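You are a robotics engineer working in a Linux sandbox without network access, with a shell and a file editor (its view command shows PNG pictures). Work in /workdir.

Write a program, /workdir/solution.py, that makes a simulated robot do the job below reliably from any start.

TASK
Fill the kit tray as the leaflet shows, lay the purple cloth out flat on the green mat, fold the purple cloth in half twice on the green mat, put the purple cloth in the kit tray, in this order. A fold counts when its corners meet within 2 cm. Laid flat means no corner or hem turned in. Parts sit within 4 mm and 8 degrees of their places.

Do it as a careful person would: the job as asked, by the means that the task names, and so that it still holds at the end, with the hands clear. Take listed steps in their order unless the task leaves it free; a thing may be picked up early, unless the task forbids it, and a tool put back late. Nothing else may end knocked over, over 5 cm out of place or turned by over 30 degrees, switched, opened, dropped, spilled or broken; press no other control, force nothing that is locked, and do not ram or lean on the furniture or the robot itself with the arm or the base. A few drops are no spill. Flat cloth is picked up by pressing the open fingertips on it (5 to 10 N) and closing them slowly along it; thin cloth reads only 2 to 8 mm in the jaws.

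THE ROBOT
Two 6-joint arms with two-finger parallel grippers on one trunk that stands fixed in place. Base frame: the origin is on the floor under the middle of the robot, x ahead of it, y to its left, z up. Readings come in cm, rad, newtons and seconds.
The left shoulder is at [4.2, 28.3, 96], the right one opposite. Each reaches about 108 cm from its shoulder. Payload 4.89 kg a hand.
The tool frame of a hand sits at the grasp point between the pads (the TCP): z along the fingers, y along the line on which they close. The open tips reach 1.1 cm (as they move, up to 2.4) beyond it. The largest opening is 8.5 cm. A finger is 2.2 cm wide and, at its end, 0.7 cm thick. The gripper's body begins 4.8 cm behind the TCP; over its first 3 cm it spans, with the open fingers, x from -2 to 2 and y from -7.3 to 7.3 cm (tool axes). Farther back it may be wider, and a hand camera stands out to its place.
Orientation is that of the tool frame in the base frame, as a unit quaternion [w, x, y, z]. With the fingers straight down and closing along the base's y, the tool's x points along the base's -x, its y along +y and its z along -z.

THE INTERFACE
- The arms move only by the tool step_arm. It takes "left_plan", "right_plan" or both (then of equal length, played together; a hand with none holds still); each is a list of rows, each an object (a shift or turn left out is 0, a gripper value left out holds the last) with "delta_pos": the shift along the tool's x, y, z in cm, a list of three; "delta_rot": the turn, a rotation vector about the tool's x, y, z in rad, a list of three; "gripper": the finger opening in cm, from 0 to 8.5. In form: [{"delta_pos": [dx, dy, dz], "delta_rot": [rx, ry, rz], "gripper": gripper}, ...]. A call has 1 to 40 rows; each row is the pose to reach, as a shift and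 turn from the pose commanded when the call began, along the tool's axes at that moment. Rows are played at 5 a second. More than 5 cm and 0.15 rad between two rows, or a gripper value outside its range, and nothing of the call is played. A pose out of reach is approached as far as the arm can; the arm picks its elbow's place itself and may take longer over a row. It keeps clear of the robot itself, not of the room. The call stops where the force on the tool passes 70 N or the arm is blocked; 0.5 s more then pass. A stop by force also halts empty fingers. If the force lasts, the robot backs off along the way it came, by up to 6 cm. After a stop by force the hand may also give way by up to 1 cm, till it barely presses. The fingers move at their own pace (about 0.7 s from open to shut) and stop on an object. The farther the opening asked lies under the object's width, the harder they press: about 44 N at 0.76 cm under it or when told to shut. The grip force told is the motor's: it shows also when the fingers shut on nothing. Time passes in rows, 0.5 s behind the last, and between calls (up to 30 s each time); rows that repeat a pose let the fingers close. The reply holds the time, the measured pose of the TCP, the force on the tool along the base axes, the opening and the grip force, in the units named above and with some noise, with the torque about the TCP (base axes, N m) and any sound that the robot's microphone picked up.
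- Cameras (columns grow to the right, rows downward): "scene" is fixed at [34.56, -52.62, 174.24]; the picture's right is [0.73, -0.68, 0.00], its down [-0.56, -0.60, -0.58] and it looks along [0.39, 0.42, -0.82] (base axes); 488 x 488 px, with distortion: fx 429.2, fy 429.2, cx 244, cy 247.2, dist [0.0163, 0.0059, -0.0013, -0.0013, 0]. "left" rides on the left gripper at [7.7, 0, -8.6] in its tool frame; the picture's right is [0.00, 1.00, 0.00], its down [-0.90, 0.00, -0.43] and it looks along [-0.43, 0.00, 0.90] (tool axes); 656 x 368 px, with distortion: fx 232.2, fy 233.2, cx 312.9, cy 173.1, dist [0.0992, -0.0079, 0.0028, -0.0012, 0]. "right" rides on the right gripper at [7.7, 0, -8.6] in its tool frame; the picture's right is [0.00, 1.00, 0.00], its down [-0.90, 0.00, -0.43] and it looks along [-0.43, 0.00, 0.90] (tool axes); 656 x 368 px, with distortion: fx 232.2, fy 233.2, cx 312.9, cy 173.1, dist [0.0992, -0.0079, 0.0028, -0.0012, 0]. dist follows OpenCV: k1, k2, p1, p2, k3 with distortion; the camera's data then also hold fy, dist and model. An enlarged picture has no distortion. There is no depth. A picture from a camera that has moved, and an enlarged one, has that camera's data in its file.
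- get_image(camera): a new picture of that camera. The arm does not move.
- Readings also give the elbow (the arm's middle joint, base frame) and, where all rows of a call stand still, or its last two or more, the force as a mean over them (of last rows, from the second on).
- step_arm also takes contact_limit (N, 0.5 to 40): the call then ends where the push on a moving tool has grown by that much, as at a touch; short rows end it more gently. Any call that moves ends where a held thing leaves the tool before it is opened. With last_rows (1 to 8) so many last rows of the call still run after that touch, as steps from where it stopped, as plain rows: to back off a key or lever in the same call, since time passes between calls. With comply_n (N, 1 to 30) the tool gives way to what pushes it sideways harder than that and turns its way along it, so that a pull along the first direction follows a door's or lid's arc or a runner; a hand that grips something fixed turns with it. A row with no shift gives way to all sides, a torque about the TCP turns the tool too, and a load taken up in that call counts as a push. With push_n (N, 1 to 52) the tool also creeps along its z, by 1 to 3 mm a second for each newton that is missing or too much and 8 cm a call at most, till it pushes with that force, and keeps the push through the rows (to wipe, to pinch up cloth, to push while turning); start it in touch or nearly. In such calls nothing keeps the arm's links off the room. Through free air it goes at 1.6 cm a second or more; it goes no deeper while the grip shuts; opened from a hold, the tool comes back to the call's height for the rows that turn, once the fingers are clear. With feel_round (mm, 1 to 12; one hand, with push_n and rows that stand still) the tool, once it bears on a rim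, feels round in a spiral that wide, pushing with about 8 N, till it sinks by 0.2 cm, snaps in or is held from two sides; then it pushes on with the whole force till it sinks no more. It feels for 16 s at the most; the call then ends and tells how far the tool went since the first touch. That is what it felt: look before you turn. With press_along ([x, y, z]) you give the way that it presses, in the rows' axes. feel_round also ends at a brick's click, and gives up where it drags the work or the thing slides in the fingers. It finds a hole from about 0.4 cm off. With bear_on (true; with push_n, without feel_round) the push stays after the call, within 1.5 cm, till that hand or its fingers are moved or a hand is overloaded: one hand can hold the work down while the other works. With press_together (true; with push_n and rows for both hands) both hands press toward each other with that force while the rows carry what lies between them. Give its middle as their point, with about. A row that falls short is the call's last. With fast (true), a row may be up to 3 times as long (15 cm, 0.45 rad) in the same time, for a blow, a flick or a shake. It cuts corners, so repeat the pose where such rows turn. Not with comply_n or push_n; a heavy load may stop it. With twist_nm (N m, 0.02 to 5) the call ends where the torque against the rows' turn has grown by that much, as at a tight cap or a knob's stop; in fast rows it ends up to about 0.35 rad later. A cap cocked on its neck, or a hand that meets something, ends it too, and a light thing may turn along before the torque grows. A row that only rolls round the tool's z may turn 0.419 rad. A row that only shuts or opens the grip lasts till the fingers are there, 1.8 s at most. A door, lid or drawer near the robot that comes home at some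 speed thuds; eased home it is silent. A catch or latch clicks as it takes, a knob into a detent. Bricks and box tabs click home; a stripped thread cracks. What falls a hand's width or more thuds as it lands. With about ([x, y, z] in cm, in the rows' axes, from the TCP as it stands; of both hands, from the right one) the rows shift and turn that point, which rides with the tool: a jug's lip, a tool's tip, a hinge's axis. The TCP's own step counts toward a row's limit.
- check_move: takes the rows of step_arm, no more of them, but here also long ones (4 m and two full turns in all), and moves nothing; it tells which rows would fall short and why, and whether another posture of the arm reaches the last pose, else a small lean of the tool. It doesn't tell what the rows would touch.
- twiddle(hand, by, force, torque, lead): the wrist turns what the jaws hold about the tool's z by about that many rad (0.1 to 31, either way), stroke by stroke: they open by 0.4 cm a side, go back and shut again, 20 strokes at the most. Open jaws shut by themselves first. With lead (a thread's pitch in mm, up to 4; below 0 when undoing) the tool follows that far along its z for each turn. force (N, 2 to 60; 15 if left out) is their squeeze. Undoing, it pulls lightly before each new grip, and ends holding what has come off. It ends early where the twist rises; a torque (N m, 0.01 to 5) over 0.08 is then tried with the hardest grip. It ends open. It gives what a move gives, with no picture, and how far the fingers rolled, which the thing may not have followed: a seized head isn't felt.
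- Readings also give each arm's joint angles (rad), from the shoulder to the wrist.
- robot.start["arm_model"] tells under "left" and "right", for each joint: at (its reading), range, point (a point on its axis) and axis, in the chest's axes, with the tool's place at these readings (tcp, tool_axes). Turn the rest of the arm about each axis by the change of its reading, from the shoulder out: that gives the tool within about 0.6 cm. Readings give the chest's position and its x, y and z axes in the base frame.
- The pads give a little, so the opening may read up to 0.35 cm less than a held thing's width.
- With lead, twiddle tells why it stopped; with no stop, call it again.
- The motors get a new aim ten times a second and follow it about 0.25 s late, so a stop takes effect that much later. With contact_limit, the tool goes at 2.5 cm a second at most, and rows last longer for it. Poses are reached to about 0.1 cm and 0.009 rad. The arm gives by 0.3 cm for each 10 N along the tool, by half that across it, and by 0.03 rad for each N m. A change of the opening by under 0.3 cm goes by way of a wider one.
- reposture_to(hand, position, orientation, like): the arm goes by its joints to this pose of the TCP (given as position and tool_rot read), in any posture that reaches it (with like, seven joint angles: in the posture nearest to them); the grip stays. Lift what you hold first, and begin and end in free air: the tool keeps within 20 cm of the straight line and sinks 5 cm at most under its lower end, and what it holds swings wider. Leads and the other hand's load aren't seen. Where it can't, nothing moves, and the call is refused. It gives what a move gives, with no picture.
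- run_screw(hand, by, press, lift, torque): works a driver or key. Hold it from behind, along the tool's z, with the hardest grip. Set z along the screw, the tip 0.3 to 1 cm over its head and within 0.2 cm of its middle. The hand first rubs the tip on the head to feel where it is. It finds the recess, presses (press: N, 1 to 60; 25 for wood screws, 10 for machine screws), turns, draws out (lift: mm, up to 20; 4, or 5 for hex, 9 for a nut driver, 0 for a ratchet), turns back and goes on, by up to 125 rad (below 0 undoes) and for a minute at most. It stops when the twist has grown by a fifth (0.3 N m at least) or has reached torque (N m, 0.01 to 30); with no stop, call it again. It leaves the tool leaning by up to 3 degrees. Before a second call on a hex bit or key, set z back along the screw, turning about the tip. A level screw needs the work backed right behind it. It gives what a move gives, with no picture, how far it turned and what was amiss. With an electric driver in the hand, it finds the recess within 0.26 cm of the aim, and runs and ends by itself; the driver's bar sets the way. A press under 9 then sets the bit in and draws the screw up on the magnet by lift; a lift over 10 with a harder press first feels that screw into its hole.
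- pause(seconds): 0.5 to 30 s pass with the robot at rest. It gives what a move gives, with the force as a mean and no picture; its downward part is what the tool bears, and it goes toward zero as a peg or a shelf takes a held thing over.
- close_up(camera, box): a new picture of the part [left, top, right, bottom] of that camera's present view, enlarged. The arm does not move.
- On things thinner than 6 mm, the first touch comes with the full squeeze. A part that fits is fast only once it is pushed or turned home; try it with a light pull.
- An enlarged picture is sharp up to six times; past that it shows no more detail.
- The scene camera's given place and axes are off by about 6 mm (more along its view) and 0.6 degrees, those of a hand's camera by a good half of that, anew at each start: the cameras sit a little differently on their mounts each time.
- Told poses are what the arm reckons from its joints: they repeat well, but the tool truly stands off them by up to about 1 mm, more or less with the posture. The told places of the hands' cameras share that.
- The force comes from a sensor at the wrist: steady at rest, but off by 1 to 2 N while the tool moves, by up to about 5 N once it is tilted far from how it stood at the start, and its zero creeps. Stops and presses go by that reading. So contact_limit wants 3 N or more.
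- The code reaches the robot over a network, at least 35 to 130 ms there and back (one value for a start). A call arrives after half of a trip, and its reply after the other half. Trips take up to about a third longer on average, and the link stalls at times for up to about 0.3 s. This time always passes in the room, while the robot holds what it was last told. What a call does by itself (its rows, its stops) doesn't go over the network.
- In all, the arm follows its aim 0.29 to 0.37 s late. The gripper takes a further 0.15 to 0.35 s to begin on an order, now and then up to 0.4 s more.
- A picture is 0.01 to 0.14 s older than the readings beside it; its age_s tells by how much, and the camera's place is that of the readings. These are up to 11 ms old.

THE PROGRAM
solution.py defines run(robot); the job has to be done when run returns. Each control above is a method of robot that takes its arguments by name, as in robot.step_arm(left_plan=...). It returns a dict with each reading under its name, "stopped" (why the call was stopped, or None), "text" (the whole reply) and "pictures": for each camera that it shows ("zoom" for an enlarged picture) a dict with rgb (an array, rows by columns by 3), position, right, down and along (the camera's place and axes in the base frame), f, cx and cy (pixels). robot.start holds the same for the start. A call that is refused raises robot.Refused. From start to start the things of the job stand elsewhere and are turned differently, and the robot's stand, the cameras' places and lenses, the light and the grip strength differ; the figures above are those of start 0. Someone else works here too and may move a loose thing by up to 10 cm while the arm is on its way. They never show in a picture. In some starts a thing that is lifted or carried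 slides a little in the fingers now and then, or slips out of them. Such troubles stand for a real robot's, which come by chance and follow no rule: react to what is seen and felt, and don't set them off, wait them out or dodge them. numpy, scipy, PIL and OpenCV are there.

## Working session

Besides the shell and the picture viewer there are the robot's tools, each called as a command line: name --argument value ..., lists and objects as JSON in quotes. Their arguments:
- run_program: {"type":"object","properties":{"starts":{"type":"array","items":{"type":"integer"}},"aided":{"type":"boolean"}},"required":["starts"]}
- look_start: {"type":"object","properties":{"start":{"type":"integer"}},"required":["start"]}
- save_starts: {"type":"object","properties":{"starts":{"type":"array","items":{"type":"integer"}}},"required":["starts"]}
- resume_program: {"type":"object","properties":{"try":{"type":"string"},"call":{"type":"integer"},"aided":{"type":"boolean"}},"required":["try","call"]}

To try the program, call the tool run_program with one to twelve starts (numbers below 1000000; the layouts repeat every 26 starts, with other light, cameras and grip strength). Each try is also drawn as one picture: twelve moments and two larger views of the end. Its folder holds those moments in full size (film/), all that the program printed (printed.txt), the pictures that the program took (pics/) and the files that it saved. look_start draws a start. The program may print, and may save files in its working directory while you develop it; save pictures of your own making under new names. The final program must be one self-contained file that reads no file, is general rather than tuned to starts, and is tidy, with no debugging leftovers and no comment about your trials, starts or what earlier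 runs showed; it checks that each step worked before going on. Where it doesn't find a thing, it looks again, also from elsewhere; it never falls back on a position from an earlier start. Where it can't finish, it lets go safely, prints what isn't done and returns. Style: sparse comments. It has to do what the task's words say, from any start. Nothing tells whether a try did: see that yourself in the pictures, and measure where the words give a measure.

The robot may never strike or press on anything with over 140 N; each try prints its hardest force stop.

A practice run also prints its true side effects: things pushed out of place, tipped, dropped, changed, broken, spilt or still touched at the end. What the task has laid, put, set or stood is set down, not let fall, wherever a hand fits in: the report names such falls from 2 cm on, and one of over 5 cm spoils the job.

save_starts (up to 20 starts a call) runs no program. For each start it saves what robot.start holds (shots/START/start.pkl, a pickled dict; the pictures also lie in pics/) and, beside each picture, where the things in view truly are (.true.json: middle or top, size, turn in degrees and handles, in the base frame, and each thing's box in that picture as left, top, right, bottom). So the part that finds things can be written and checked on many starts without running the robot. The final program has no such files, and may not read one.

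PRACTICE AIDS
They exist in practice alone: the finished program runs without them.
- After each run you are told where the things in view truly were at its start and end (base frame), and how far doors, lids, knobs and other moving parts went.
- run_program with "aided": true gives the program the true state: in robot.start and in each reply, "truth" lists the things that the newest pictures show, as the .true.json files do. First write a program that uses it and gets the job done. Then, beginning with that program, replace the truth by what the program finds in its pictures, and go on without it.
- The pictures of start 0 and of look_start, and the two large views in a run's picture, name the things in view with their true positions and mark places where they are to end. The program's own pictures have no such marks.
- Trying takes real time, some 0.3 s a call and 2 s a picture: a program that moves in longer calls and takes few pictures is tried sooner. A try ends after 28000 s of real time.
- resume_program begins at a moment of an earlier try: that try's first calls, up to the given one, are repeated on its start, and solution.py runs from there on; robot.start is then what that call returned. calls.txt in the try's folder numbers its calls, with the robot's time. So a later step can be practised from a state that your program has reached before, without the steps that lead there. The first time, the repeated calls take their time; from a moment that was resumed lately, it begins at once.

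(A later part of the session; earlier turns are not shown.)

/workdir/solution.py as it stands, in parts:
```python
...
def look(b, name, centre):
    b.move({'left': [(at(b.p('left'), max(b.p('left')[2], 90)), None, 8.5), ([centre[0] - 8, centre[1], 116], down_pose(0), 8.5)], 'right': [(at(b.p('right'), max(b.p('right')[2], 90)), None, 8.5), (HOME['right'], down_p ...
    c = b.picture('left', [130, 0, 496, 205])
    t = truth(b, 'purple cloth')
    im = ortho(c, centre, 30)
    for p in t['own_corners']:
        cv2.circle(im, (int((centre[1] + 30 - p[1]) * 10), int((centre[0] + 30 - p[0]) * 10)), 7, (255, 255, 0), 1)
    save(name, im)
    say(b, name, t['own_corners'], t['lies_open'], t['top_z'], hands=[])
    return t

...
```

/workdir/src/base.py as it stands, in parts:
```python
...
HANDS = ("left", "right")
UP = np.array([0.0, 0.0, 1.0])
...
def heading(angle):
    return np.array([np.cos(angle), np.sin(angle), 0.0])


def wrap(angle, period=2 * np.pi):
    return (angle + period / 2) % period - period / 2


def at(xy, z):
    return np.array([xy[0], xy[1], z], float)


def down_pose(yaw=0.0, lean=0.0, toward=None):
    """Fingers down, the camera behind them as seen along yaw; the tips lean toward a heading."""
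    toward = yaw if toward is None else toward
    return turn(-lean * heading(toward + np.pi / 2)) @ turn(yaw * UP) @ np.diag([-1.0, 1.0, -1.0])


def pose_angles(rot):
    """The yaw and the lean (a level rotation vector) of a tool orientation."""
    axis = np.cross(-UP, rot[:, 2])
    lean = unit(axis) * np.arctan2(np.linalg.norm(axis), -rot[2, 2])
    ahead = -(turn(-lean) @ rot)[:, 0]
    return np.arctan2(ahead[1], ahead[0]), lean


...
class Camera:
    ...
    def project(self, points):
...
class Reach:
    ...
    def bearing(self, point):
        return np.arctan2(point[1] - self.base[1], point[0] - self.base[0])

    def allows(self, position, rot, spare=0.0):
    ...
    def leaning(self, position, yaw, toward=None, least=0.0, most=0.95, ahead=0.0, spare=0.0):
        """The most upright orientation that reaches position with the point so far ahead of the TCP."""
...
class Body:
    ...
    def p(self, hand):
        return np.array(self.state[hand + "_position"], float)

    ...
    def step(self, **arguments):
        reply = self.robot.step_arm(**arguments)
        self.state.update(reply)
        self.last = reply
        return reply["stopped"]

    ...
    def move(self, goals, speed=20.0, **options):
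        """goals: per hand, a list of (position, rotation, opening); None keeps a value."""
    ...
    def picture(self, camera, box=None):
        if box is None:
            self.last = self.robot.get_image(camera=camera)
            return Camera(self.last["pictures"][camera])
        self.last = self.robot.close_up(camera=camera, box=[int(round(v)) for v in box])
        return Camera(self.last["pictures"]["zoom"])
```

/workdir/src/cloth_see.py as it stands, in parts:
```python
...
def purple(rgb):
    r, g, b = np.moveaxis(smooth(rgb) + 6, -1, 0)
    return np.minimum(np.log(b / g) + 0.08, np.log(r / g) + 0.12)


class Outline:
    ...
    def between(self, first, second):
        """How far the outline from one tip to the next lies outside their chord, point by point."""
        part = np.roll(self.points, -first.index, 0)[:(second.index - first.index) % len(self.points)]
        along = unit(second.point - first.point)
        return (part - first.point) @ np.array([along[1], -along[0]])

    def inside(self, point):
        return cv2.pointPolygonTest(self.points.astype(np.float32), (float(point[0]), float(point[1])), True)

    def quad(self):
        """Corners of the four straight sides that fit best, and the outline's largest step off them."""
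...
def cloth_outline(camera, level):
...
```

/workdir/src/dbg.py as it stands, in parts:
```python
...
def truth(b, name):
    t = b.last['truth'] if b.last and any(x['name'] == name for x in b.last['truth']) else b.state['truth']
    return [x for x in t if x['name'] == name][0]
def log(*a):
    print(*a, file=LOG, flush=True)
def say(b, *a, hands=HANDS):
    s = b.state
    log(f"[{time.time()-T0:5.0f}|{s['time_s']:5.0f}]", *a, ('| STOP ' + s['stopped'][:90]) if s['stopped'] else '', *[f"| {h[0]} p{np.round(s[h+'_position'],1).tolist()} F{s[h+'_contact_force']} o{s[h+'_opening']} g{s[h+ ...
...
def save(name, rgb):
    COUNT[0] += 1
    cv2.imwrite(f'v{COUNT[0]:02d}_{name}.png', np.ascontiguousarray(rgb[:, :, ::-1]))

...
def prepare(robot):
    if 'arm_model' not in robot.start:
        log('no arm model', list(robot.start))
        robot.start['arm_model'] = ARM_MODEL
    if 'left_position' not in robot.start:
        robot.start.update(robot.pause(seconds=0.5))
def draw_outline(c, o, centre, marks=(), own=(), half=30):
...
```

View /workdir/tmp/a.png

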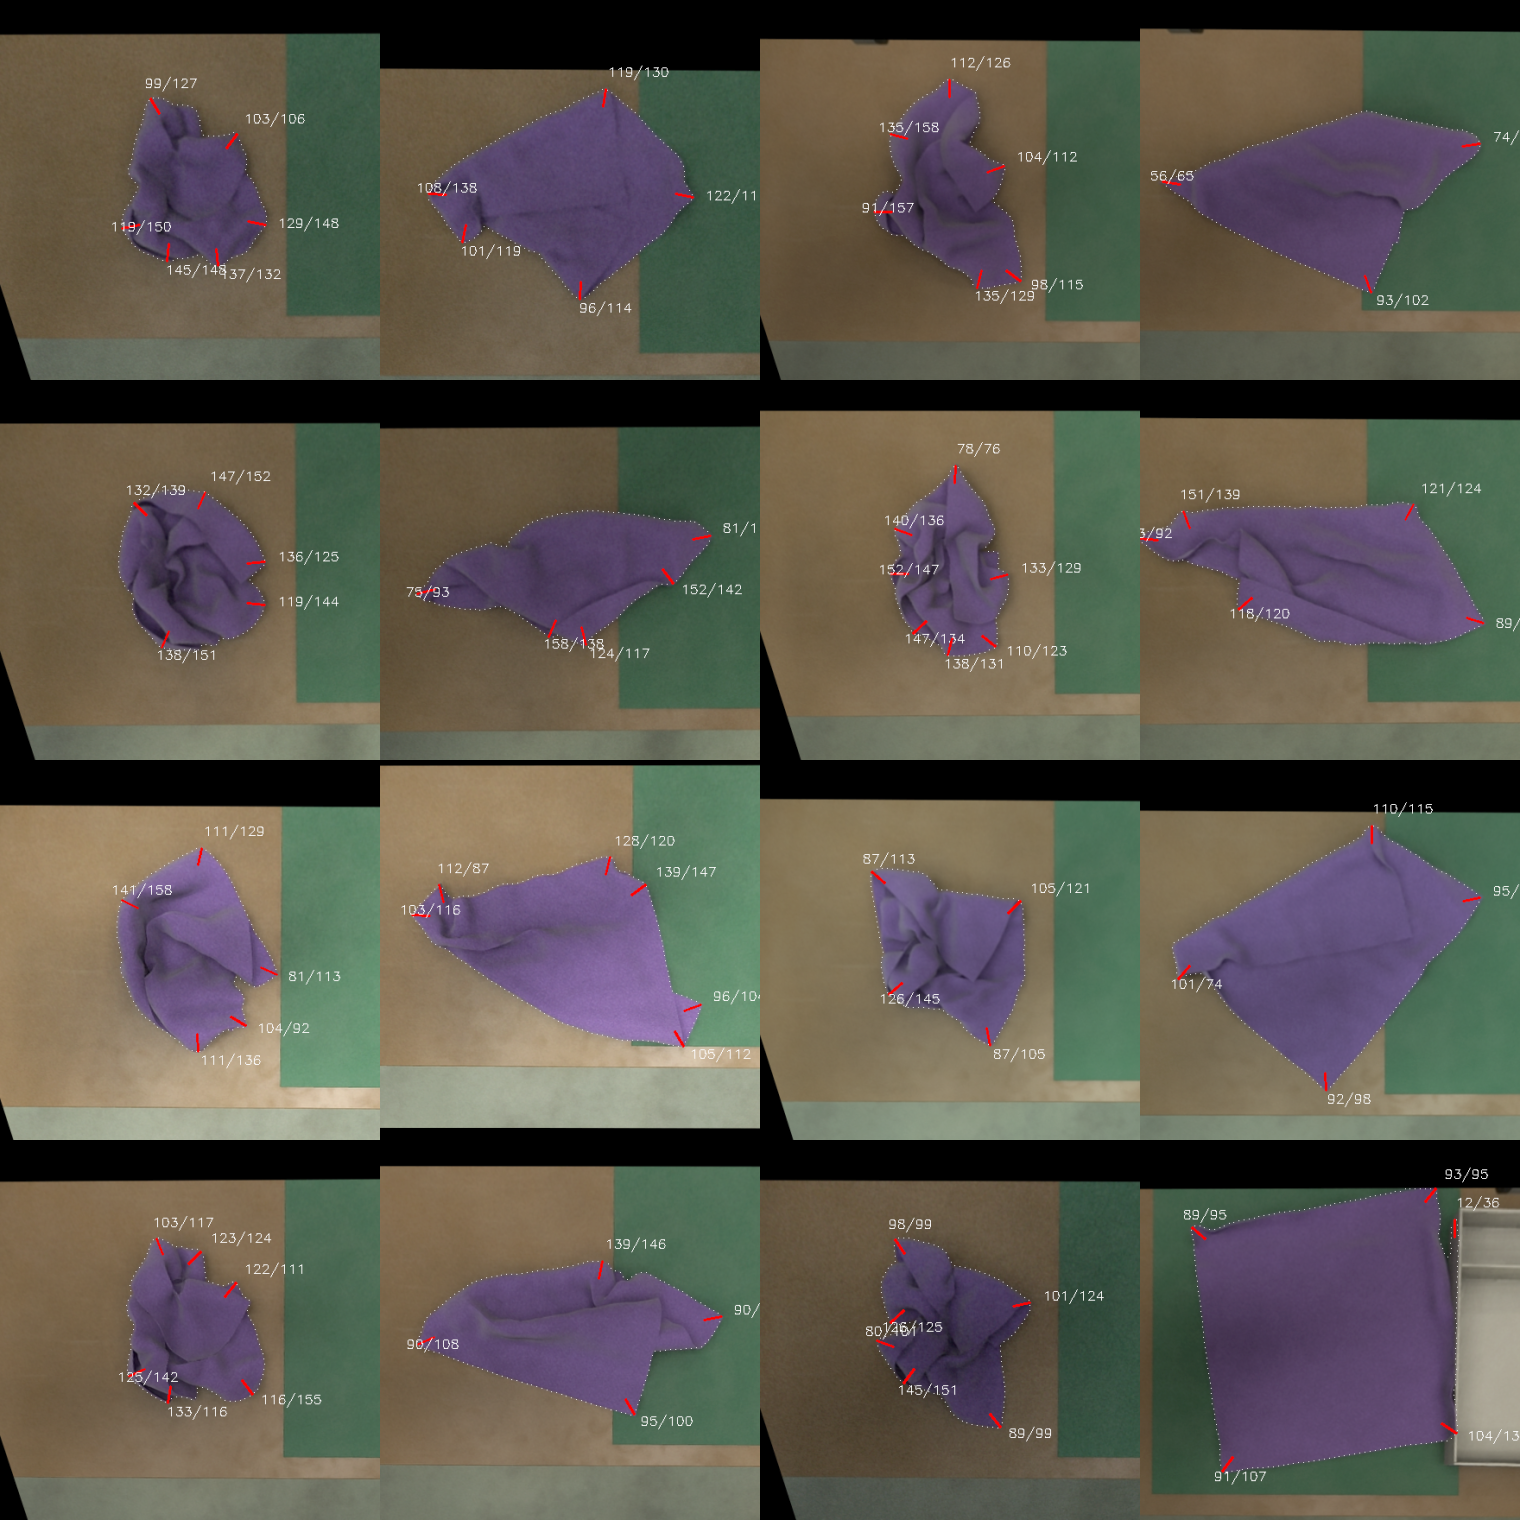

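```bash
cd /workdir/src && sed -i 's/return np.minimum(np.log(b \/ g) + 0.08, np.log(r \/ g) + 0.12)/return np.minimum(np.log(b \/ g) + 0.02, np.log(r \/ g) + 0.08)/' cloth_see.py && cat > cloth_act.py <<'E'


TIP = 2.35
SIDE = 28.5
REST = {"left": np.array([56.0, 42.0, 104.0]), "right": np.array([56.0, -38.0, 104.0])}
OUTWARD = {"left": 1.0, "right": -1.0}


def tip_offset(rot):
    """From the TCP to where the shut fingertips meet a level surface."""
    return rot @ np.array([-0.9 * np.tanh(rot[2, 0] / 0.12), -0.5 * np.tanh(rot[2, 1] / 0.12), TIP])


def tip_goal(tip, rot, grip=None):
    return tip - tip_offset(rot), rot, grip


def angle_of(vector):
    return np.arctan2(vector[1], vector[0])


class ClothWork:
    def __init__(self, body, mat):
        self.body, self.mat, self.level = body, mat[:2], mat[2]
        self.random = np.random.default_rng(0)
        self.opening, self.inset, self.steps, self.unpinch = 4.0, 2.5, 3, 0

    def tip(self, hand):
        return self.body.p(hand) + tip_offset(self.body.r(hand))

    def yaw(self, hand):
        return pose_angles(self.body.r(hand))[0]

    def carried(self, hand, tip, yaw):
        reach = self.body.reach[hand]
        rot = reach.leaning(tip, yaw, ahead=TIP, spare=1.0)
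        return tip_goal(tip, down_pose(yaw, 0.95, reach.bearing(tip)) if rot is None else rot)

    def look(self, centre=None, name='look'):
        body = self.body
        centre = self.mat if centre is None else centre
        spot = np.array([min(centre[0], self.mat[0]) - 8, max(centre[1], 12), self.level + 44])
        goals = {"left": (spot, body.reach["left"].leaning(spot, 0.0, 0.0, least=0.08)), "right": (REST["right"], down_pose())}
        body.move({hand: [(at(body.p(hand), max(body.p(hand)[2], self.level + 16)), None, None), (*goals[hand], 8.5)] for hand in HANDS}, speed=24)
        camera = body.picture("left")
        middle = camera.project(at(centre, self.level))[0]
        camera = body.picture("left", [middle - 185, 0, middle + 185, 208])
        outline = cloth_outline(camera, self.level + 0.1)
        t = truth(body, 'purple cloth')  #DBG
        self.truth = t  #DBG
        self.picture = camera, outline, centre  #DBG
        say(body, name, t['own_corners'], t['lies_open'], t['top_z'], 'area', round(outline.area), 'off', round(outline.quad()[1], 2), hands=[])  #DBG
        return outline

    def note(self, name, marks=()):  #DBG
        save(name, draw_outline(*self.picture, marks=marks, own=self.truth['own_corners'], half=27))  #DBG

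    def pinch_poses(self, hand, point, ridge):
        """(cost, orientation) of the ways to pinch a ridge along a heading at a point."""
        reach, tip, found = self.body.reach[hand], at(point, self.level), []
        for off in np.radians([0, 15, -15, 30, -30, 45, -45, 60, -60]):
            for yaw in (wrap(ridge + off), wrap(ridge + off + np.pi)):
                toward = yaw if np.cos(yaw - reach.bearing(tip)) > 0 else yaw + np.pi
                rot = reach.leaning(tip + 5 * UP, yaw, toward, most=0.8, ahead=TIP, spare=1.0) if abs(yaw) < 2.3 else None
                if rot is not None and reach.allows(tip - tip_offset(rot), rot):
                    found.append((abs(off) + 2.0 * np.arccos(-rot[2, 2]), rot))
        return found

    def pinch(self, grips, opening=None):
        body = self.body
        opening = opening or self.opening
        tips = {hand: at(point, self.level) for hand, (point, _) in grips.items()}
        goals = {hand: [self.carried(hand, tips[hand] + 12 * UP, pose_angles(rot)[0])[:2] + (opening,), tip_goal(tips[hand] + 5 * UP, rot)] for hand, (_, rot) in grips.items()}
        for hand in set(HANDS) - set(grips):
            goals[hand] = [(REST[hand], down_pose(), None)]
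        body.move(goals, speed=24)
        body.move({hand: [tip_goal(tips[hand] + 0.3 * UP, rot)] for hand, (_, rot) in grips.items()}, speed=12)
        say(body, 'down', [np.round(self.tip(h) - tips[h], 2).tolist() for h in grips], [np.round(np.degrees([pose_angles(r)[0], np.arccos(-r[2, 2])])).tolist() for _, r in grips.values()], hands=[])  #DBG
        body.step(**{hand + "_plan": [{}] * 3 for hand in grips}, push_n=6)
        widths = np.linspace(opening, 0, self.steps + 1)[1:]
        body.step(**{hand + "_plan": [{"gripper": float(width)} for width in widths] for hand in grips}, push_n=6)
        body.move({hand: [(body.p(hand) + 2 * UP, None, 0.0)] for hand in grips}, speed=6)
        say(body, 'pinched', hands=grips)  #DBG
        return self.holds(grips)

    def holds(self, hands):
        return all(self.body.opening(hand) > 0.08 for hand in hands)

    def let_go(self, hands, away=None):
        body = self.body
        if self.unpinch:
            body.step(**{hand + "_plan": [{}] * 2 for hand in hands}, push_n=self.unpinch)
        body.step(**{hand + "_plan": [{"gripper": self.opening}] for hand in hands})
        body.move({hand: [(body.p(hand) + 5 * UP, None, None)] for hand in hands}, speed=12)

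    def shake_out(self, outline):
        """Hang the cloth from one tip and draw it out along the table."""
        choices = []
        for tip in outline.tips:
            point = tip.point + 3.0 * tip.inward
            worth = np.linalg.norm(tip.point - outline.centre) / 4 - tip.angle - tip.close + self.random.normal(0, 0.2)
            for hand in HANDS:
                choices += [(cost * 0.5 + 0.3 * abs(pose_angles(rot)[0]) - worth, hand, point, rot) for cost, rot in self.pinch_poses(hand, point, angle_of(tip.inward))]
        _, hand, point, rot = min(choices, key=lambda c: c[0])
        self.note('one', [point])  #DBG
        if not self.pinch({hand: (point, rot)}):
            return self.let_go([hand])
        side, x = OUTWARD[hand], self.mat[0] - 5
        yaw = np.clip(self.yaw(hand), -1.0, 1.0)
        path = [self.carried(hand, at(point, self.level + 20), self.yaw(hand))]
        path += [self.carried(hand, np.array([x, self.mat[1] + side * y, self.level + z]), yaw) for y, z in ((-21, 41), (-17, 34), (5, 10), (18, 0.4))]
        self.body.move({hand: path}, speed=20)
        say(self.body, 'drawn', hands=[hand])  #DBG
        self.let_go([hand])

    def edge_choices(self, outline):
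        """Pairs of tips along one side of the outline, the likeliest hems first."""
        def squareness(tip):
            return np.exp(-max(tip.angle - 1.68, 0) ** 2 / 0.08) * (0.6 if tip.angle < 1.35 else 1.0)

        choices = []
        for first in outline.tips:
            for second in outline.tips:
                length = np.linalg.norm(second.point - first.point)
                if first is second or length < 13:
                    continue
                off = outline.between(first, second)
                if off.max() > 3.5:
                    continue
                corners = sorted([squareness(first), squareness(second)])
                whole = np.exp(-max(abs(length - SIDE + 0.5) - 1.0, 0) ** 2 / 8)
                worth = corners[1] + corners[0] * (0.5 + 1.5 * whole) + 0.5 * whole - 0.25 * off.max() + 0.05 * off.min()
                worth += min(length, SIDE) / SIDE - 0.3 * max(length - SIDE - 1.5, 0)
                choices.append((worth, first, second))
        return choices

    def pair_grips(self, first, second, inset):
        """The best way to give two tips, in counter-clockwise order, to the two hands."""
        best = None
        for left, right, flips in ((second, first, False), (first, second, True)):
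            swing = wrap(np.pi / 2 - angle_of(left.point - right.point))
            if abs(swing) > 2.0:
                continue
            grips, total = {}, 0.3 * abs(swing) + 0.6 * flips
            for hand, tip in zip(HANDS, (left, right)):
                point = tip.point + inset * tip.inward
                ways = [(cost + 0.4 * abs(pose_angles(rot)[0] + swing * (not flips)), rot) for cost, rot in self.pinch_poses(hand, point, angle_of(tip.inward))]
                if ways:
                    cost, rot = min(ways, key=lambda way: way[0])
                    grips[hand], total = (point, rot), total + cost
            if len(grips) == 2 and (best is None or total < best[0]):
                best = total, grips, flips
        return best

    def pair_path(self, stations):
        """Both hands' goals for stations of (middle, heading to the left hand, half span, yaws)."""
        return {hand: [self.carried(hand, middle + OUTWARD[hand] * half * heading(angle), yaws[k]) for middle, angle, half, yaws in stations] for k, hand in enumerate(HANDS)}

    def pair_now(self):
        left, right = self.tip("left"), self.tip("right")
        return (left + right) / 2, np.pi / 2 + wrap(angle_of(left - right) - np.pi / 2), np.linalg.norm(left - right) / 2, np.array([self.yaw(hand) for hand in HANDS])

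    def spread(self, grips):
        """Lift the cloth by two points, draw it taut between them and pull it onto the mat."""
        body = self.body
        if not self.pinch(grips):
            return self.let_go(HANDS)
        middle, angle, half, yaws = self.pair_now()
        half -= 1.0
        level_yaws = np.array([0.0, 0.0])
        hang = np.array([self.mat[0] - 12, self.mat[1], self.level + 33])
        stations = [(middle + 6 * UP, angle, half, yaws)]
        stations += [(middle + 6 * UP + t * (hang - middle - 6 * UP), angle + t * (np.pi / 2 - angle), half, yaws + t * (level_yaws - yaws)) for t in (0.25, 0.5, 0.75, 1.0)]
        body.move(self.pair_path(stations), speed=18)
        say(body, 'hang')  #DBG
        body.move({hand: [(body.p(hand) + OUTWARD[hand] * (19 - half) * heading(np.pi / 2), None, None)] for hand in HANDS}, speed=2.5, contact_limit=4)
        half = self.pair_now()[2] - 0.3
        say(body, 'taut', round(half * 2, 1), truth(body, 'purple cloth')['own_corners'])  #DBG
        path = ((-25, 31), (-25, 20), (-10, 9), (3, 3), (9.5, 0.3))
        body.move(self.pair_path([(np.array([self.mat[0] + x, self.mat[1], self.level + z]), np.pi / 2, half, level_yaws) for x, z in path]), speed=15)
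        say(body, 'laid')  #DBG
        self.let_go(HANDS)

    def is_flat(self, outline):
        corners, off = outline.quad()
        sides = np.linalg.norm(corners - np.roll(corners, 1, 0), axis=1)
        return off < 0.8 and np.abs(sides - SIDE).max() < 1.2 and all(outline.inside(corner) > -1.0 for corner in corners)

    def lay_flat(self, centre, rounds=5):
        outline = self.look(centre)
        areas = []
        for _ in range(rounds):
            if self.is_flat(outline):
                self.note('flat')  #DBG
                return outline
            areas.append(outline.area)
            best = None
            if outline.area > 0.4 * SIDE ** 2 or len(areas) > 1:
                for worth, first, second in self.edge_choices(outline):
                    way = self.pair_grips(first, second, self.inset)
                    if way is not None:
                        worth += self.random.normal(0, 0.1) - 0.25 * way[0]
                        if best is None or worth > best[0]:
                            best = worth, way[1], way[2]
            if best is None:
                self.shake_out(outline)
            else:
                self.note('two' + 'F' * best[2], [point for point, _ in best[1].values()])  #DBG
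                self.spread(best[1])
            outline = self.look()
        self.note('end')  #DBG
        return None
E
cat > exp3.py <<'E'

def run(robot):
    prepare(robot)
    b = Body(robot)
    mat = np.array(truth(b, 'green mat')['top']) + [0, 5, 0]
    w = ClothWork(b, mat)
    v = int(round(b.p('left')[0] * 100 + b.p('right')[1] * 100 + robot.start['pictures']['scene']['rgb'][100:110, 100:110].sum())) % 8
    w.opening, w.inset = [(4.0, 2.8), (3.0, 2.0)][v % 2]
    w.steps = [1, 2][v // 2 % 2]
    w.unpinch = [0, 3][v // 4]
    log('variant', w.opening, w.inset, w.steps, w.unpinch)
    o = w.lay_flat(np.array(truth(b, 'purple cloth')['centre'])[:2])
    print('flat' if o else 'not flat')
E
cat base.py dbg.py cloth_see.py cloth_act.py exp3.py > ../solution.py; cat > ../tmp/sheet.py <<'E'
import sys,glob,cv2,numpy as np,os
# sheet.py runprefix width [first last] : one row per try of v*.png
pre,w=sys.argv[1],int(sys.argv[2]); pat=sys.argv[3] if len(sys.argv)>3 else 'v*'
rows=[]
ds=[d for p in pre.split(',') for d in sorted(glob.glob('/workdir/runs/'+p+'*' if not p[-1].isdigit() or '_' not in p else '/workdir/runs/'+p))]
for d in ds:
    r=[]
    for f in sorted(set(sum([glob.glob(d+'/'+q+'.png') for q in pat.split(',')],[]))):
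        im=cv2.imread(f); im=(255*(im/255.)**0.75).astype(np.uint8)
        im=cv2.resize(im,(w,int(w*im.shape[0]/im.shape[1])),interpolation=cv2.INTER_AREA)
        im=np.pad(im,((0,max(0,w-im.shape[0])),(0,0),(0,0)))[:w]
        cv2.putText(im,d.split('start')[1]+' '+os.path.basename(f)[1:-4],(2,12),0,0.42,(0,255,255),1); r.append(im)
    rows.append(r)
n=int(os.environ.get('COLS',0))
if n:
    a=sum(rows,[]); rows=[a[i:i+n] for i in range(0,len(a),n)]
n=max(len(r) for r in rows)
cv2.imwrite('/workdir/tmp/a.png',np.vstack([np.hstack(r+[np.zeros((w,w,3),np.uint8)]*(n-len(r))) for r in rows]))
E
```

```text
(no output)
```

run_program --starts '[0,24,10,12,26,50,36,52]' --aided true

```text
start 0: the program ran to its end; ended at 110 s after 59 calls; force stops 0; side effects: none; picture: runs/009_start0/film.png
truly, at the start (base frame, cm): kit tray middle [83.1, -19.6, 75.7], turned -91.0 degrees; foam block middle [73.5, -35.4, 76.1], turned 2.0 degrees; blue spray bottle middle [75.7, -44.5, 78.8], turned -178.0 degrees; green refill bottle middle [88.0, -56.2, 78.1], turned -105.0 degrees; yellow swab tube middle [83.8, -49.5, 77.6], turned -94.0 degrees; red lens brush middle [93.0, -35.1, 77.9], turned -154.0 degrees; purple cloth middle [89.0, 36.3, 76.1], its own corners [[81.7, 40.1, 74.2], [86.6, 35.3, 74.1], [83.1, 32.3, 75.7], [95.0, 47.4, 74.1]], 24% lying open; green mat top [81.5, 11.5, 74.2], turned -90.0 degrees; kit tray top [80.1, -19.5, 74.3], turned -91.0 degrees
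truly, at the end (base frame, cm): kit tray middle [83.1, -19.6, 75.7], turned -91.0 degrees; foam block middle [73.5, -35.4, 76.1], turned 2.0 degrees; blue spray bottle middle [75.7, -44.5, 78.8], turned -178.0 degrees; green refill bottle middle [88.0, -56.2, 78.1], turned -105.0 degrees; yellow swab tube middle [83.8, -49.5, 77.6], turned -94.0 degrees; red lens brush middle [93.0, -35.1, 77.9], turned -154.0 degrees; purple cloth middle [73.5, 19.7, 75.3], its own corners [[75.1, 13.3, 74.3], [75.6, 4.1, 74.3], [76.0, 21.3, 74.3], [74.9, 27.7, 75.0]], 31% lying open; green mat top [81.5, 11.5, 74.2], turned -90.0 degrees; kit tray top [80.1, -19.5, 74.3], turned -91.0 degrees
not flat

start 24: the program ran to its end; ended at 152 s after 68 calls; force stops 0; side effects: none; picture: runs/009_start24/film.png
truly, at the start (base frame, cm): kit tray middle [84.5, -14.5, 75.7], turned -90.0 degrees; foam block middle [93.0, -30.8, 76.1], turned 175.0 degrees; blue spray bottle middle [88.7, -38.5, 78.8], turned -26.0 degrees; green refill bottle middle [70.3, -30.9, 78.1], turned -7.0 degrees; yellow swab tube middle [84.6, -49.3, 77.6], turned 95.0 degrees; red lens brush middle [100.6, -43.7, 77.9], turned 56.0 degrees; purple cloth middle [83.6, 47.4, 76.2], its own corners [[74.9, 52.6, 75.6], [81.7, 45.3, 74.3], [79.3, 42.7, 76.0], [86.1, 58.2, 74.1]], 24% lying open; green mat top [86.5, 16.5, 74.2], turned -90.0 degrees; kit tray top [81.5, -14.5, 74.3], turned -90.0 degrees
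truly, at the end (base frame, cm): kit tray middle [84.5, -14.5, 75.7], turned -90.0 degrees; foam block middle [93.0, -30.8, 76.1], turned 175.0 degrees; blue spray bottle middle [88.7, -38.5, 78.8], turned -26.0 degrees; green refill bottle middle [70.3, -30.9, 78.1], turned -7.0 degrees; yellow swab tube middle [84.6, -49.3, 77.6], turned 95.0 degrees; red lens brush middle [100.6, -43.7, 77.9], turned 56.0 degrees; purple cloth middle [88.4, 24.0, 74.6], its own corners [[72.5, 12.6, 75.3], [93.3, 9.4, 74.5], [94.1, 31.7, 77.5], [80.6, 41.0, 74.1]], 73% lying open; green mat top [86.5, 16.5, 74.2], turned -90.0 degrees; kit tray top [81.5, -14.5, 74.3], turned -90.0 degrees
not flat

start 10: the program ran to its end; ended at 116 s after 57 calls; force stops 0; side effects: none; picture: runs/009_start10/film.png
truly, at the start (base frame, cm): kit tray middle [80.8, -15.5, 75.8], turned -90.0 degrees; foam block middle [94.9, -37.6, 76.1], turned -14.0 degrees; blue spray bottle middle [65.8, -41.1, 78.8], turned 95.0 degrees; green refill bottle middle [84.2, -49.4, 78.1], turned 51.0 degrees; yellow swab tube middle [75.4, -43.2, 77.6], turned 45.0 degrees; red lens brush middle [97.1, -49.8, 77.9], turned -92.0 degrees; purple cloth middle [82.0, 40.8, 75.8], its own corners [[75.2, 48.7, 74.1], [77.3, 40.8, 74.2], [76.8, 35.0, 75.6], [93.9, 48.7, 74.1]], 31% lying open; green mat top [81.5, 11.5, 74.2], turned -90.0 degrees; kit tray top [77.8, -15.5, 74.4], turned -90.0 degrees
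truly, at the end (base frame, cm): kit tray middle [80.8, -15.5, 75.8], turned -90.0 degrees; foam block middle [94.9, -37.6, 76.1], turned -14.0 degrees; blue spray bottle middle [65.8, -41.1, 78.8], turned 95.0 degrees; green refill bottle middle [84.2, -49.4, 78.1], turned 51.0 degrees; yellow swab tube middle [75.4, -43.2, 77.6], turned 45.0 degrees; red lens brush middle [97.1, -49.8, 77.9], turned -92.0 degrees; purple cloth middle [89.9, 13.5, 75.2], its own corners [[89.2, 11.0, 75.5], [90.3, 7.2, 74.3], [94.0, 18.6, 75.0], [76.4, 11.7, 74.3]], 33% lying open; green mat top [81.5, 11.5, 74.2], turned -90.0 degrees; kit tray top [77.8, -15.5, 74.4], turned -90.0 degrees
not flat

start 12: the program ran to its end; ended at 135 s after 65 calls; force stops 0; side effects: none; picture: runs/009_start12/film.png
truly, at the start (base frame, cm): kit tray middle [91.4, -17.0, 75.8], turned 76.0 degrees; foam block middle [69.8, -36.9, 76.1], turned 95.0 degrees; blue spray bottle middle [78.1, -42.4, 78.8], turned -17.0 degrees; green refill bottle middle [87.5, -39.6, 78.1], turned -91.0 degrees; yellow swab tube middle [98.0, -40.0, 77.6], turned -172.0 degrees; red lens brush middle [85.5, -49.3, 77.9], turned -161.0 degrees; purple cloth middle [83.5, 44.8, 76.0], its own corners [[74.2, 46.1, 74.2], [80.3, 42.5, 74.4], [81.2, 38.2, 74.1], [85.2, 56.1, 74.1]], 26% lying open; green mat top [86.5, 11.5, 74.2], turned -90.0 degrees; kit tray top [94.3, -17.7, 74.4], turned 76.0 degrees
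truly, at the end (base frame, cm): kit tray middle [91.4, -17.0, 75.8], turned 76.0 degrees; foam block middle [69.8, -36.9, 76.1], turned 95.0 degrees; blue spray bottle middle [78.1, -42.4, 78.8], turned -17.0 degrees; green refill bottle middle [87.5, -39.6, 78.1], turned -91.0 degrees; yellow swab tube middle [98.0, -40.0, 77.6], turned -172.0 degrees; red lens brush middle [85.5, -49.3, 77.9], turned -161.0 degrees; purple cloth middle [91.8, 17.7, 74.6], its own corners [[88.8, 29.8, 76.9], [77.8, 11.5, 76.2], [103.1, 0.0, 74.3], [86.8, 23.2, 74.3]], 59% lying open; green mat top [86.5, 11.5, 74.2], turned -90.0 degrees; kit tray top [94.3, -17.7, 74.4], turned 76.0 degrees
not flat

start 26: the program ran to its end; ended at 160 s after 66 calls; force stops 0; side effects: none; picture: runs/009_start26/film.png
truly, at the start (base frame, cm): kit tray middle [83.1, -19.6, 75.7], turned -91.0 degrees; foam block middle [73.5, -35.4, 76.1], turned 2.0 degrees; blue spray bottle middle [75.7, -44.5, 78.8], turned -178.0 degrees; green refill bottle middle [88.0, -56.2, 78.1], turned -105.0 degrees; yellow swab tube middle [83.8, -49.5, 77.6], turned -94.0 degrees; red lens brush middle [93.0, -35.1, 77.9], turned -154.0 degrees; purple cloth middle [89.0, 36.3, 76.1], its own corners [[81.7, 40.1, 74.2], [86.6, 35.3, 74.1], [83.1, 32.3, 75.7], [95.0, 47.4, 74.1]], 24% lying open; green mat top [81.5, 11.5, 74.2], turned -90.0 degrees; kit tray top [80.1, -19.5, 74.3], turned -91.0 degrees
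truly, at the end (base frame, cm): kit tray middle [83.1, -19.6, 75.7], turned -91.0 degrees; foam block middle [73.5, -35.4, 76.1], turned 2.0 degrees; blue spray bottle middle [75.7, -44.5, 78.8], turned -178.0 degrees; green refill bottle middle [88.0, -56.2, 78.1], turned -105.0 degrees; yellow swab tube middle [83.8, -49.5, 77.6], turned -94.0 degrees; red lens brush middle [93.0, -35.1, 77.9], turned -154.0 degrees; purple cloth middle [84.8, 16.4, 74.7], its own corners [[75.9, 5.3, 74.5], [84.8, 3.0, 74.7], [73.9, 27.0, 74.7], [82.8, 29.3, 74.3]], 49% lying open; green mat top [81.5, 11.5, 74.2], turned -90.0 degrees; kit tray top [80.1, -19.5, 74.3], turned -91.0 degrees
not flat

start 50: the program ran to its end; ended at 148 s after 63 calls; force stops 0; side effects: none; picture: runs/009_start50/film.png
truly, at the start (base frame, cm): kit tray middle [84.5, -14.5, 75.7], turned -90.0 degrees; foam block middle [93.0, -30.8, 76.1], turned 175.0 degrees; blue spray bottle middle [88.7, -38.4, 78.8], turned -26.0 degrees; green refill bottle middle [70.4, -30.8, 78.1], turned -7.0 degrees; yellow swab tube middle [84.6, -49.3, 77.6], turned 95.0 degrees; red lens brush middle [100.6, -43.6, 77.9], turned 56.0 degrees; purple cloth middle [83.5, 47.5, 76.2], its own corners [[74.9, 52.7, 75.6], [81.7, 45.4, 74.3], [79.2, 42.7, 76.0], [86.0, 58.3, 74.1]], 24% lying open; green mat top [86.5, 16.5, 74.2], turned -90.0 degrees; kit tray top [81.5, -14.5, 74.3], turned -90.0 degrees
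truly, at the end (base frame, cm): kit tray middle [84.5, -14.5, 75.7], turned -90.0 degrees; foam block middle [93.0, -30.8, 76.1], turned 175.0 degrees; blue spray bottle middle [88.7, -38.4, 78.8], turned -26.0 degrees; green refill bottle middle [70.4, -30.8, 78.1], turned -7.0 degrees; yellow swab tube middle [84.6, -49.3, 77.6], turned 95.0 degrees; red lens brush middle [100.6, -43.6, 77.9], turned 56.0 degrees; purple cloth middle [87.9, 23.1, 75.0], its own corners [[71.4, 29.6, 74.3], [79.2, 16.2, 74.4], [91.4, 16.9, 77.3], [96.9, 25.0, 74.3]], 49% lying open; green mat top [86.5, 16.5, 74.2], turned -90.0 degrees; kit tray top [81.5, -14.5, 74.3], turned -90.0 degrees
not flat

start 36: the program ran to its end; ended at 99 s after 53 calls; force stops 0; side effects: none; picture: runs/009_start36/film.png
truly, at the start (base frame, cm): kit tray middle [80.8, -15.5, 75.8], turned -90.0 degrees; foam block middle [94.9, -37.6, 76.1], turned -14.0 degrees; blue spray bottle middle [65.8, -41.1, 78.8], turned 95.0 degrees; green refill bottle middle [84.2, -49.4, 78.1], turned 51.0 degrees; yellow swab tube middle [75.4, -43.2, 77.6], turned 45.0 degrees; red lens brush middle [97.1, -49.8, 77.9], turned -92.0 degrees; purple cloth middle [82.0, 40.8, 75.8], its own corners [[75.2, 48.7, 74.1], [77.3, 40.8, 74.2], [76.8, 35.0, 75.6], [93.9, 48.7, 74.1]], 31% lying open; green mat top [81.5, 11.5, 74.2], turned -90.0 degrees; kit tray top [77.8, -15.5, 74.4], turned -90.0 degrees
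truly, at the end (base frame, cm): kit tray middle [80.8, -15.5, 75.8], turned -90.0 degrees; foam block middle [94.9, -37.6, 76.1], turned -14.0 degrees; blue spray bottle middle [65.8, -41.1, 78.8], turned 95.0 degrees; green refill bottle middle [84.2, -49.4, 78.1], turned 51.0 degrees; yellow swab tube middle [75.4, -43.2, 77.6], turned 45.0 degrees; red lens brush middle [97.1, -49.8, 77.9], turned -92.0 degrees; purple cloth middle [81.4, 41.2, 75.3], its own corners [[76.4, 49.2, 74.1], [77.0, 41.5, 74.3], [76.9, 33.7, 74.6], [93.7, 49.1, 74.1]], 33% lying open; green mat top [81.5, 11.5, 74.2], turned -90.0 degrees; kit tray top [77.8, -15.5, 74.4], turned -90.0 degrees
not flat

start 52: the program crashed; ended at 86 s after 40 calls; force stops 0; side effects: none; picture: runs/009_start52/film.png
truly, at the start (base frame, cm): kit tray middle [83.1, -19.6, 75.7], turned -91.0 degrees; foam block middle [73.5, -35.4, 76.1], turned 2.0 degrees; blue spray bottle middle [75.7, -44.5, 78.8], turned -178.0 degrees; green refill bottle middle [88.0, -56.2, 78.1], turned -105.0 degrees; yellow swab tube middle [83.8, -49.5, 77.6], turned -94.0 degrees; red lens brush middle [93.0, -35.1, 77.9], turned -154.0 degrees; purple cloth middle [89.0, 36.3, 76.1], its own corners [[81.7, 40.1, 74.2], [86.6, 35.3, 74.1], [83.1, 32.3, 75.7], [95.0, 47.4, 74.1]], 24% lying open; green mat top [81.5, 11.5, 74.2], turned -90.0 degrees; kit tray top [80.1, -19.5, 74.3], turned -91.0 degrees
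truly, at the end (base frame, cm): kit tray middle [83.1, -19.6, 75.7], turned -91.0 degrees; foam block middle [73.5, -35.4, 76.1], turned 2.0 degrees; blue spray bottle middle [75.7, -44.5, 78.8], turned -178.0 degrees; yellow swab tube middle [83.8, -49.5, 77.6], turned -94.0 degrees; purple cloth middle [85.8, 18.1, 74.8], its own corners [[74.9, 9.5, 74.8], [87.4, 4.9, 75.0], [74.9, 27.4, 74.8], [86.9, 27.1, 74.3]], 45% lying open; green mat top [81.5, 11.5, 74.2], turned -90.0 degrees; kit tray top [80.1, -19.5, 74.3], turned -91.0 degrees; leaflet middle [116.1, -5.4, 87.3], turned -86.0 degrees
Traceback (most recent call last):
  File "solution.py", line 556, in run
    o = w.lay_flat(np.array(truth(b, 'purple cloth')['centre'])[:2])
  File "solution.py", line 542, in lay_flat
    outline = self.look()
  File "solution.py", line 379, in look
    camera = body.picture("left", [middle - 185, 0, middle + 185, 208])
  File "solution.py", line 199, in picture
    self.last = self.robot.close_up(camera=camera, box=[int(round(v)) for v in box])
                ~~~~~~~~~~~~~~~~~~~^^^^^^^^^^^^^^^^^^^^^^^^^^^^^^^^^^^^^^^^^^^^^^^^^
Refused: -11 is not a number from 0 to 656
```

```bash
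cd /workdir/runs; for d in 009*; do echo $d $(head -1 $d/log.txt); grep -E 'look' $d/log.txt | sed 's/\[\[.*\]\]//' | xargs;  done; cut -c1-230 009_start0/log.txt | head -24; python3 ../tmp/sheet.py 009 250
```

```text
009_start0 variant 3.0 2.0 1 3
[ 5| 2] look 0.24 80.2 area 231 off 3.29 [ 95| 29] look 0.32 77.9 area 294 off 2.33 [ 156| 49] look 0.32 78.0 area 290 off 2.6 [ 224| 70] look 0.32 78.0 area 287 off 2.68 [ 293| 90] look 0.32 77.9 area 285 off 2.89 [ 358| 110] look 0.31 77.8 area 281 off 2.4
009_start10 variant 3.0 2.0 1 0
[ 5| 3] look 0.31 79.4 area 259 off 4.3 [ 69| 22] look 0.26 79.3 area 223 off 2.21 [ 232| 54] look 0.33 77.8 area 294 off 2.61 [ 297| 76] look 0.33 77.9 area 288 off 2.55 [ 356| 96] look 0.32 78.0 area 283 off 2.35 [ 417| 116] look 0.33 78.0 area 289 off 2.5
009_start12 variant 3.0 2.0 1 3
[ 5| 3] look 0.26 80.0 area 238 off 2.26 [ 125| 32] look 0.29 78.2 area 244 off 2.22 [ 246| 65] look 0.45 77.6 area 403 off 1.51 [ 376| 100] look 0.59 77.2 area 521 off 2.79 [ 399| 118] look 0.59 77.2 area 521 off 2.74 [ 420| 135] look 0.59 77.2 area 520 off 2.85
009_start24 variant 4.0 2.8 1 3
[ 5| 2] look 0.24 80.2 area 213 off 3.01 [ 102| 26] look 0.31 77.9 area 257 off 1.83 [ 187| 49] look 0.32 77.4 area 264 off 1.54 [ 316| 80] look 0.4 78.0 area 358 off 1.84 [ 476| 118] look 0.44 77.4 area 381 off 3.09 [ 608| 151] look 0.73 77.5 area 628 off 0.79
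009_start26 variant 3.0 2.0 2 0
[ 4| 2] look 0.24 80.2 area 216 off 3.61 [ 91| 28] look 0.34 77.6 area 299 off 2.11 [ 222| 60] look 0.46 77.4 area 403 off 2.28 [ 339| 94] look 0.48 77.0 area 420 off 2.54 [ 460| 127] look 0.49 77.1 area 426 off 2.44 [ 577| 160] look 0.49 76.9 area 422 off 2.9
009_start36 variant 3.0 2.0 1 0
[ 4| 2] look 0.31 79.4 area 267 off 4.41 [ 47| 21] look 0.31 79.2 area 272 off 4.54 [ 122| 42] look 0.32 78.8 area 279 off 4.14 [ 176| 61] look 0.32 78.7 area 277 off 3.64 [ 259| 84] look 0.32 78.6 area 277 off 3.29 [ 287| 99] look 0.33 78.5 area 280 off 3.33
009_start50 variant 4.0 2.8 2 0
[ 6| 3] look 0.24 80.2 area 219 off 2.89 [ 99| 26] look 0.53 77.5 area 477 off 2.03 [ 162| 46] look 0.56 77.4 area 499 off 2.46 [ 284| 81] look 0.9 75.7 area 806 off 0.95 [ 400| 115] look 0.41 77.4 area 346 off 4.31 [ 542| 148] look 0.49 78.7 area 441 off 1.98
009_start52 variant 4.0 2.8 1 0
[ 4| 2] look 0.24 80.2 area 224 off 3.51 [ 72| 24] look 0.39 77.3 area 351 off 2.65 [ 193| 56] look 0.45 77.6 area 415 off 1.71
variant 3.0 2.0 1 3
[    5|    2] look [[81.7, 40.1, 74.2], [86.6, 35.3, 74.1], [83.1, 32.3, 75.7], [95.0, 47.4, 74.1]] 0.24 80.2 area 231 off 3.29 
[   12|    7] down [[-0.04, 0.04, 0.29]] [[23.0, 3.0]] 
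[   42|   15] pinched  | l p[98.1, 41.1, 78.3] F[0.3, -0.1, -0.6] o0.23 g9.2
[   76|   23] drawn  | l p[76.5, 34.5, 76.9] F[0.2, -0.8, 1.3] o0.23 g9.9
[   95|   29] look [[74.7, 13.4, 74.3], [77.2, 5.2, 74.3], [76.7, 22.4, 74.3], [76.2, 28.0, 75.2]] 0.32 77.9 area 294 off 2.33 
[  101|   34] down [[-0.05, -0.07, 0.38], [-0.01, -0.04, 0.41]] [[61.0, 0.0], [-73.0, 0.0]] 
[  139|   42] pinched  | l p[75.6, 35.3, 78.2] F[0.1, 0.5, -0.7] o0.23 g44.3 | r p[76.6, 6.9, 78.3] F[0.0, 0.3, -0.8] o0.07 g0.0
[  156|   49] look [[74.8, 13.4, 74.3], [77.5, 4.7, 74.3], [76.7, 22.4, 74.3], [76.3, 28.3, 74.9]] 0.32 78.0 area 290 off 2.6 
[  162|   54] down [[-0.03, 0.04, 0.32], [-0.0, 0.01, 0.32]] [[5.0, 0.0], [-79.0, 0.0]] 
[  204|   62] pinched  | l p[68.0, 17.3, 78.5] F[-0.1, -0.1, -1.1] o0.28 g6.5 | r p[76.9, 6.4, 78.3] F[0.2, -0.3, -0.8] o0.0 g0.0
[  224|   70] look [[75.0, 13.4, 74.3], [76.9, 4.4, 74.3], [76.2, 21.7, 74.3], [75.7, 28.1, 74.9]] 0.32 78.0 area 287 off 2.68 
[  230|   74] down [[0.07, 0.01, 0.43], [-0.01, -0.03, 0.26]] [[10.0, 0.0], [-79.0, 0.0]] 
[  275|   83] pinched  | l p[68.0, 17.0, 78.5] F[0.3, 0.0, -1.0] o0.71 g35.4 | r p[76.4, 6.3, 78.3] F[0.6, 0.0, -0.5] o0.0 g35.4
[  293|   90] look [[75.0, 13.4, 74.3], [76.1, 4.3, 74.3], [76.0, 21.4, 74.3], [75.3, 27.9, 75.0]] 0.32 77.9 area 285 off 2.89 
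[  300|   95] down [[0.07, -0.01, 0.27], [0.07, -0.05, 0.3]] [[12.0, 0.0], [-85.0, 0.0]] 
[  340|  103] pinched  | l p[67.9, 16.5, 78.5] F[1.0, 0.0, -1.2] o0.32 g16.7 | r p[75.8, 6.0, 78.3] F[0.1, -0.1, -0.5] o0.05 g0.0
[  358|  110] look [[75.1, 13.3, 74.3], [75.6, 4.1, 74.3], [76.0, 21.3, 74.3], [74.9, 27.7, 75.0]] 0.31 77.8 area 281 off 2.4 
```

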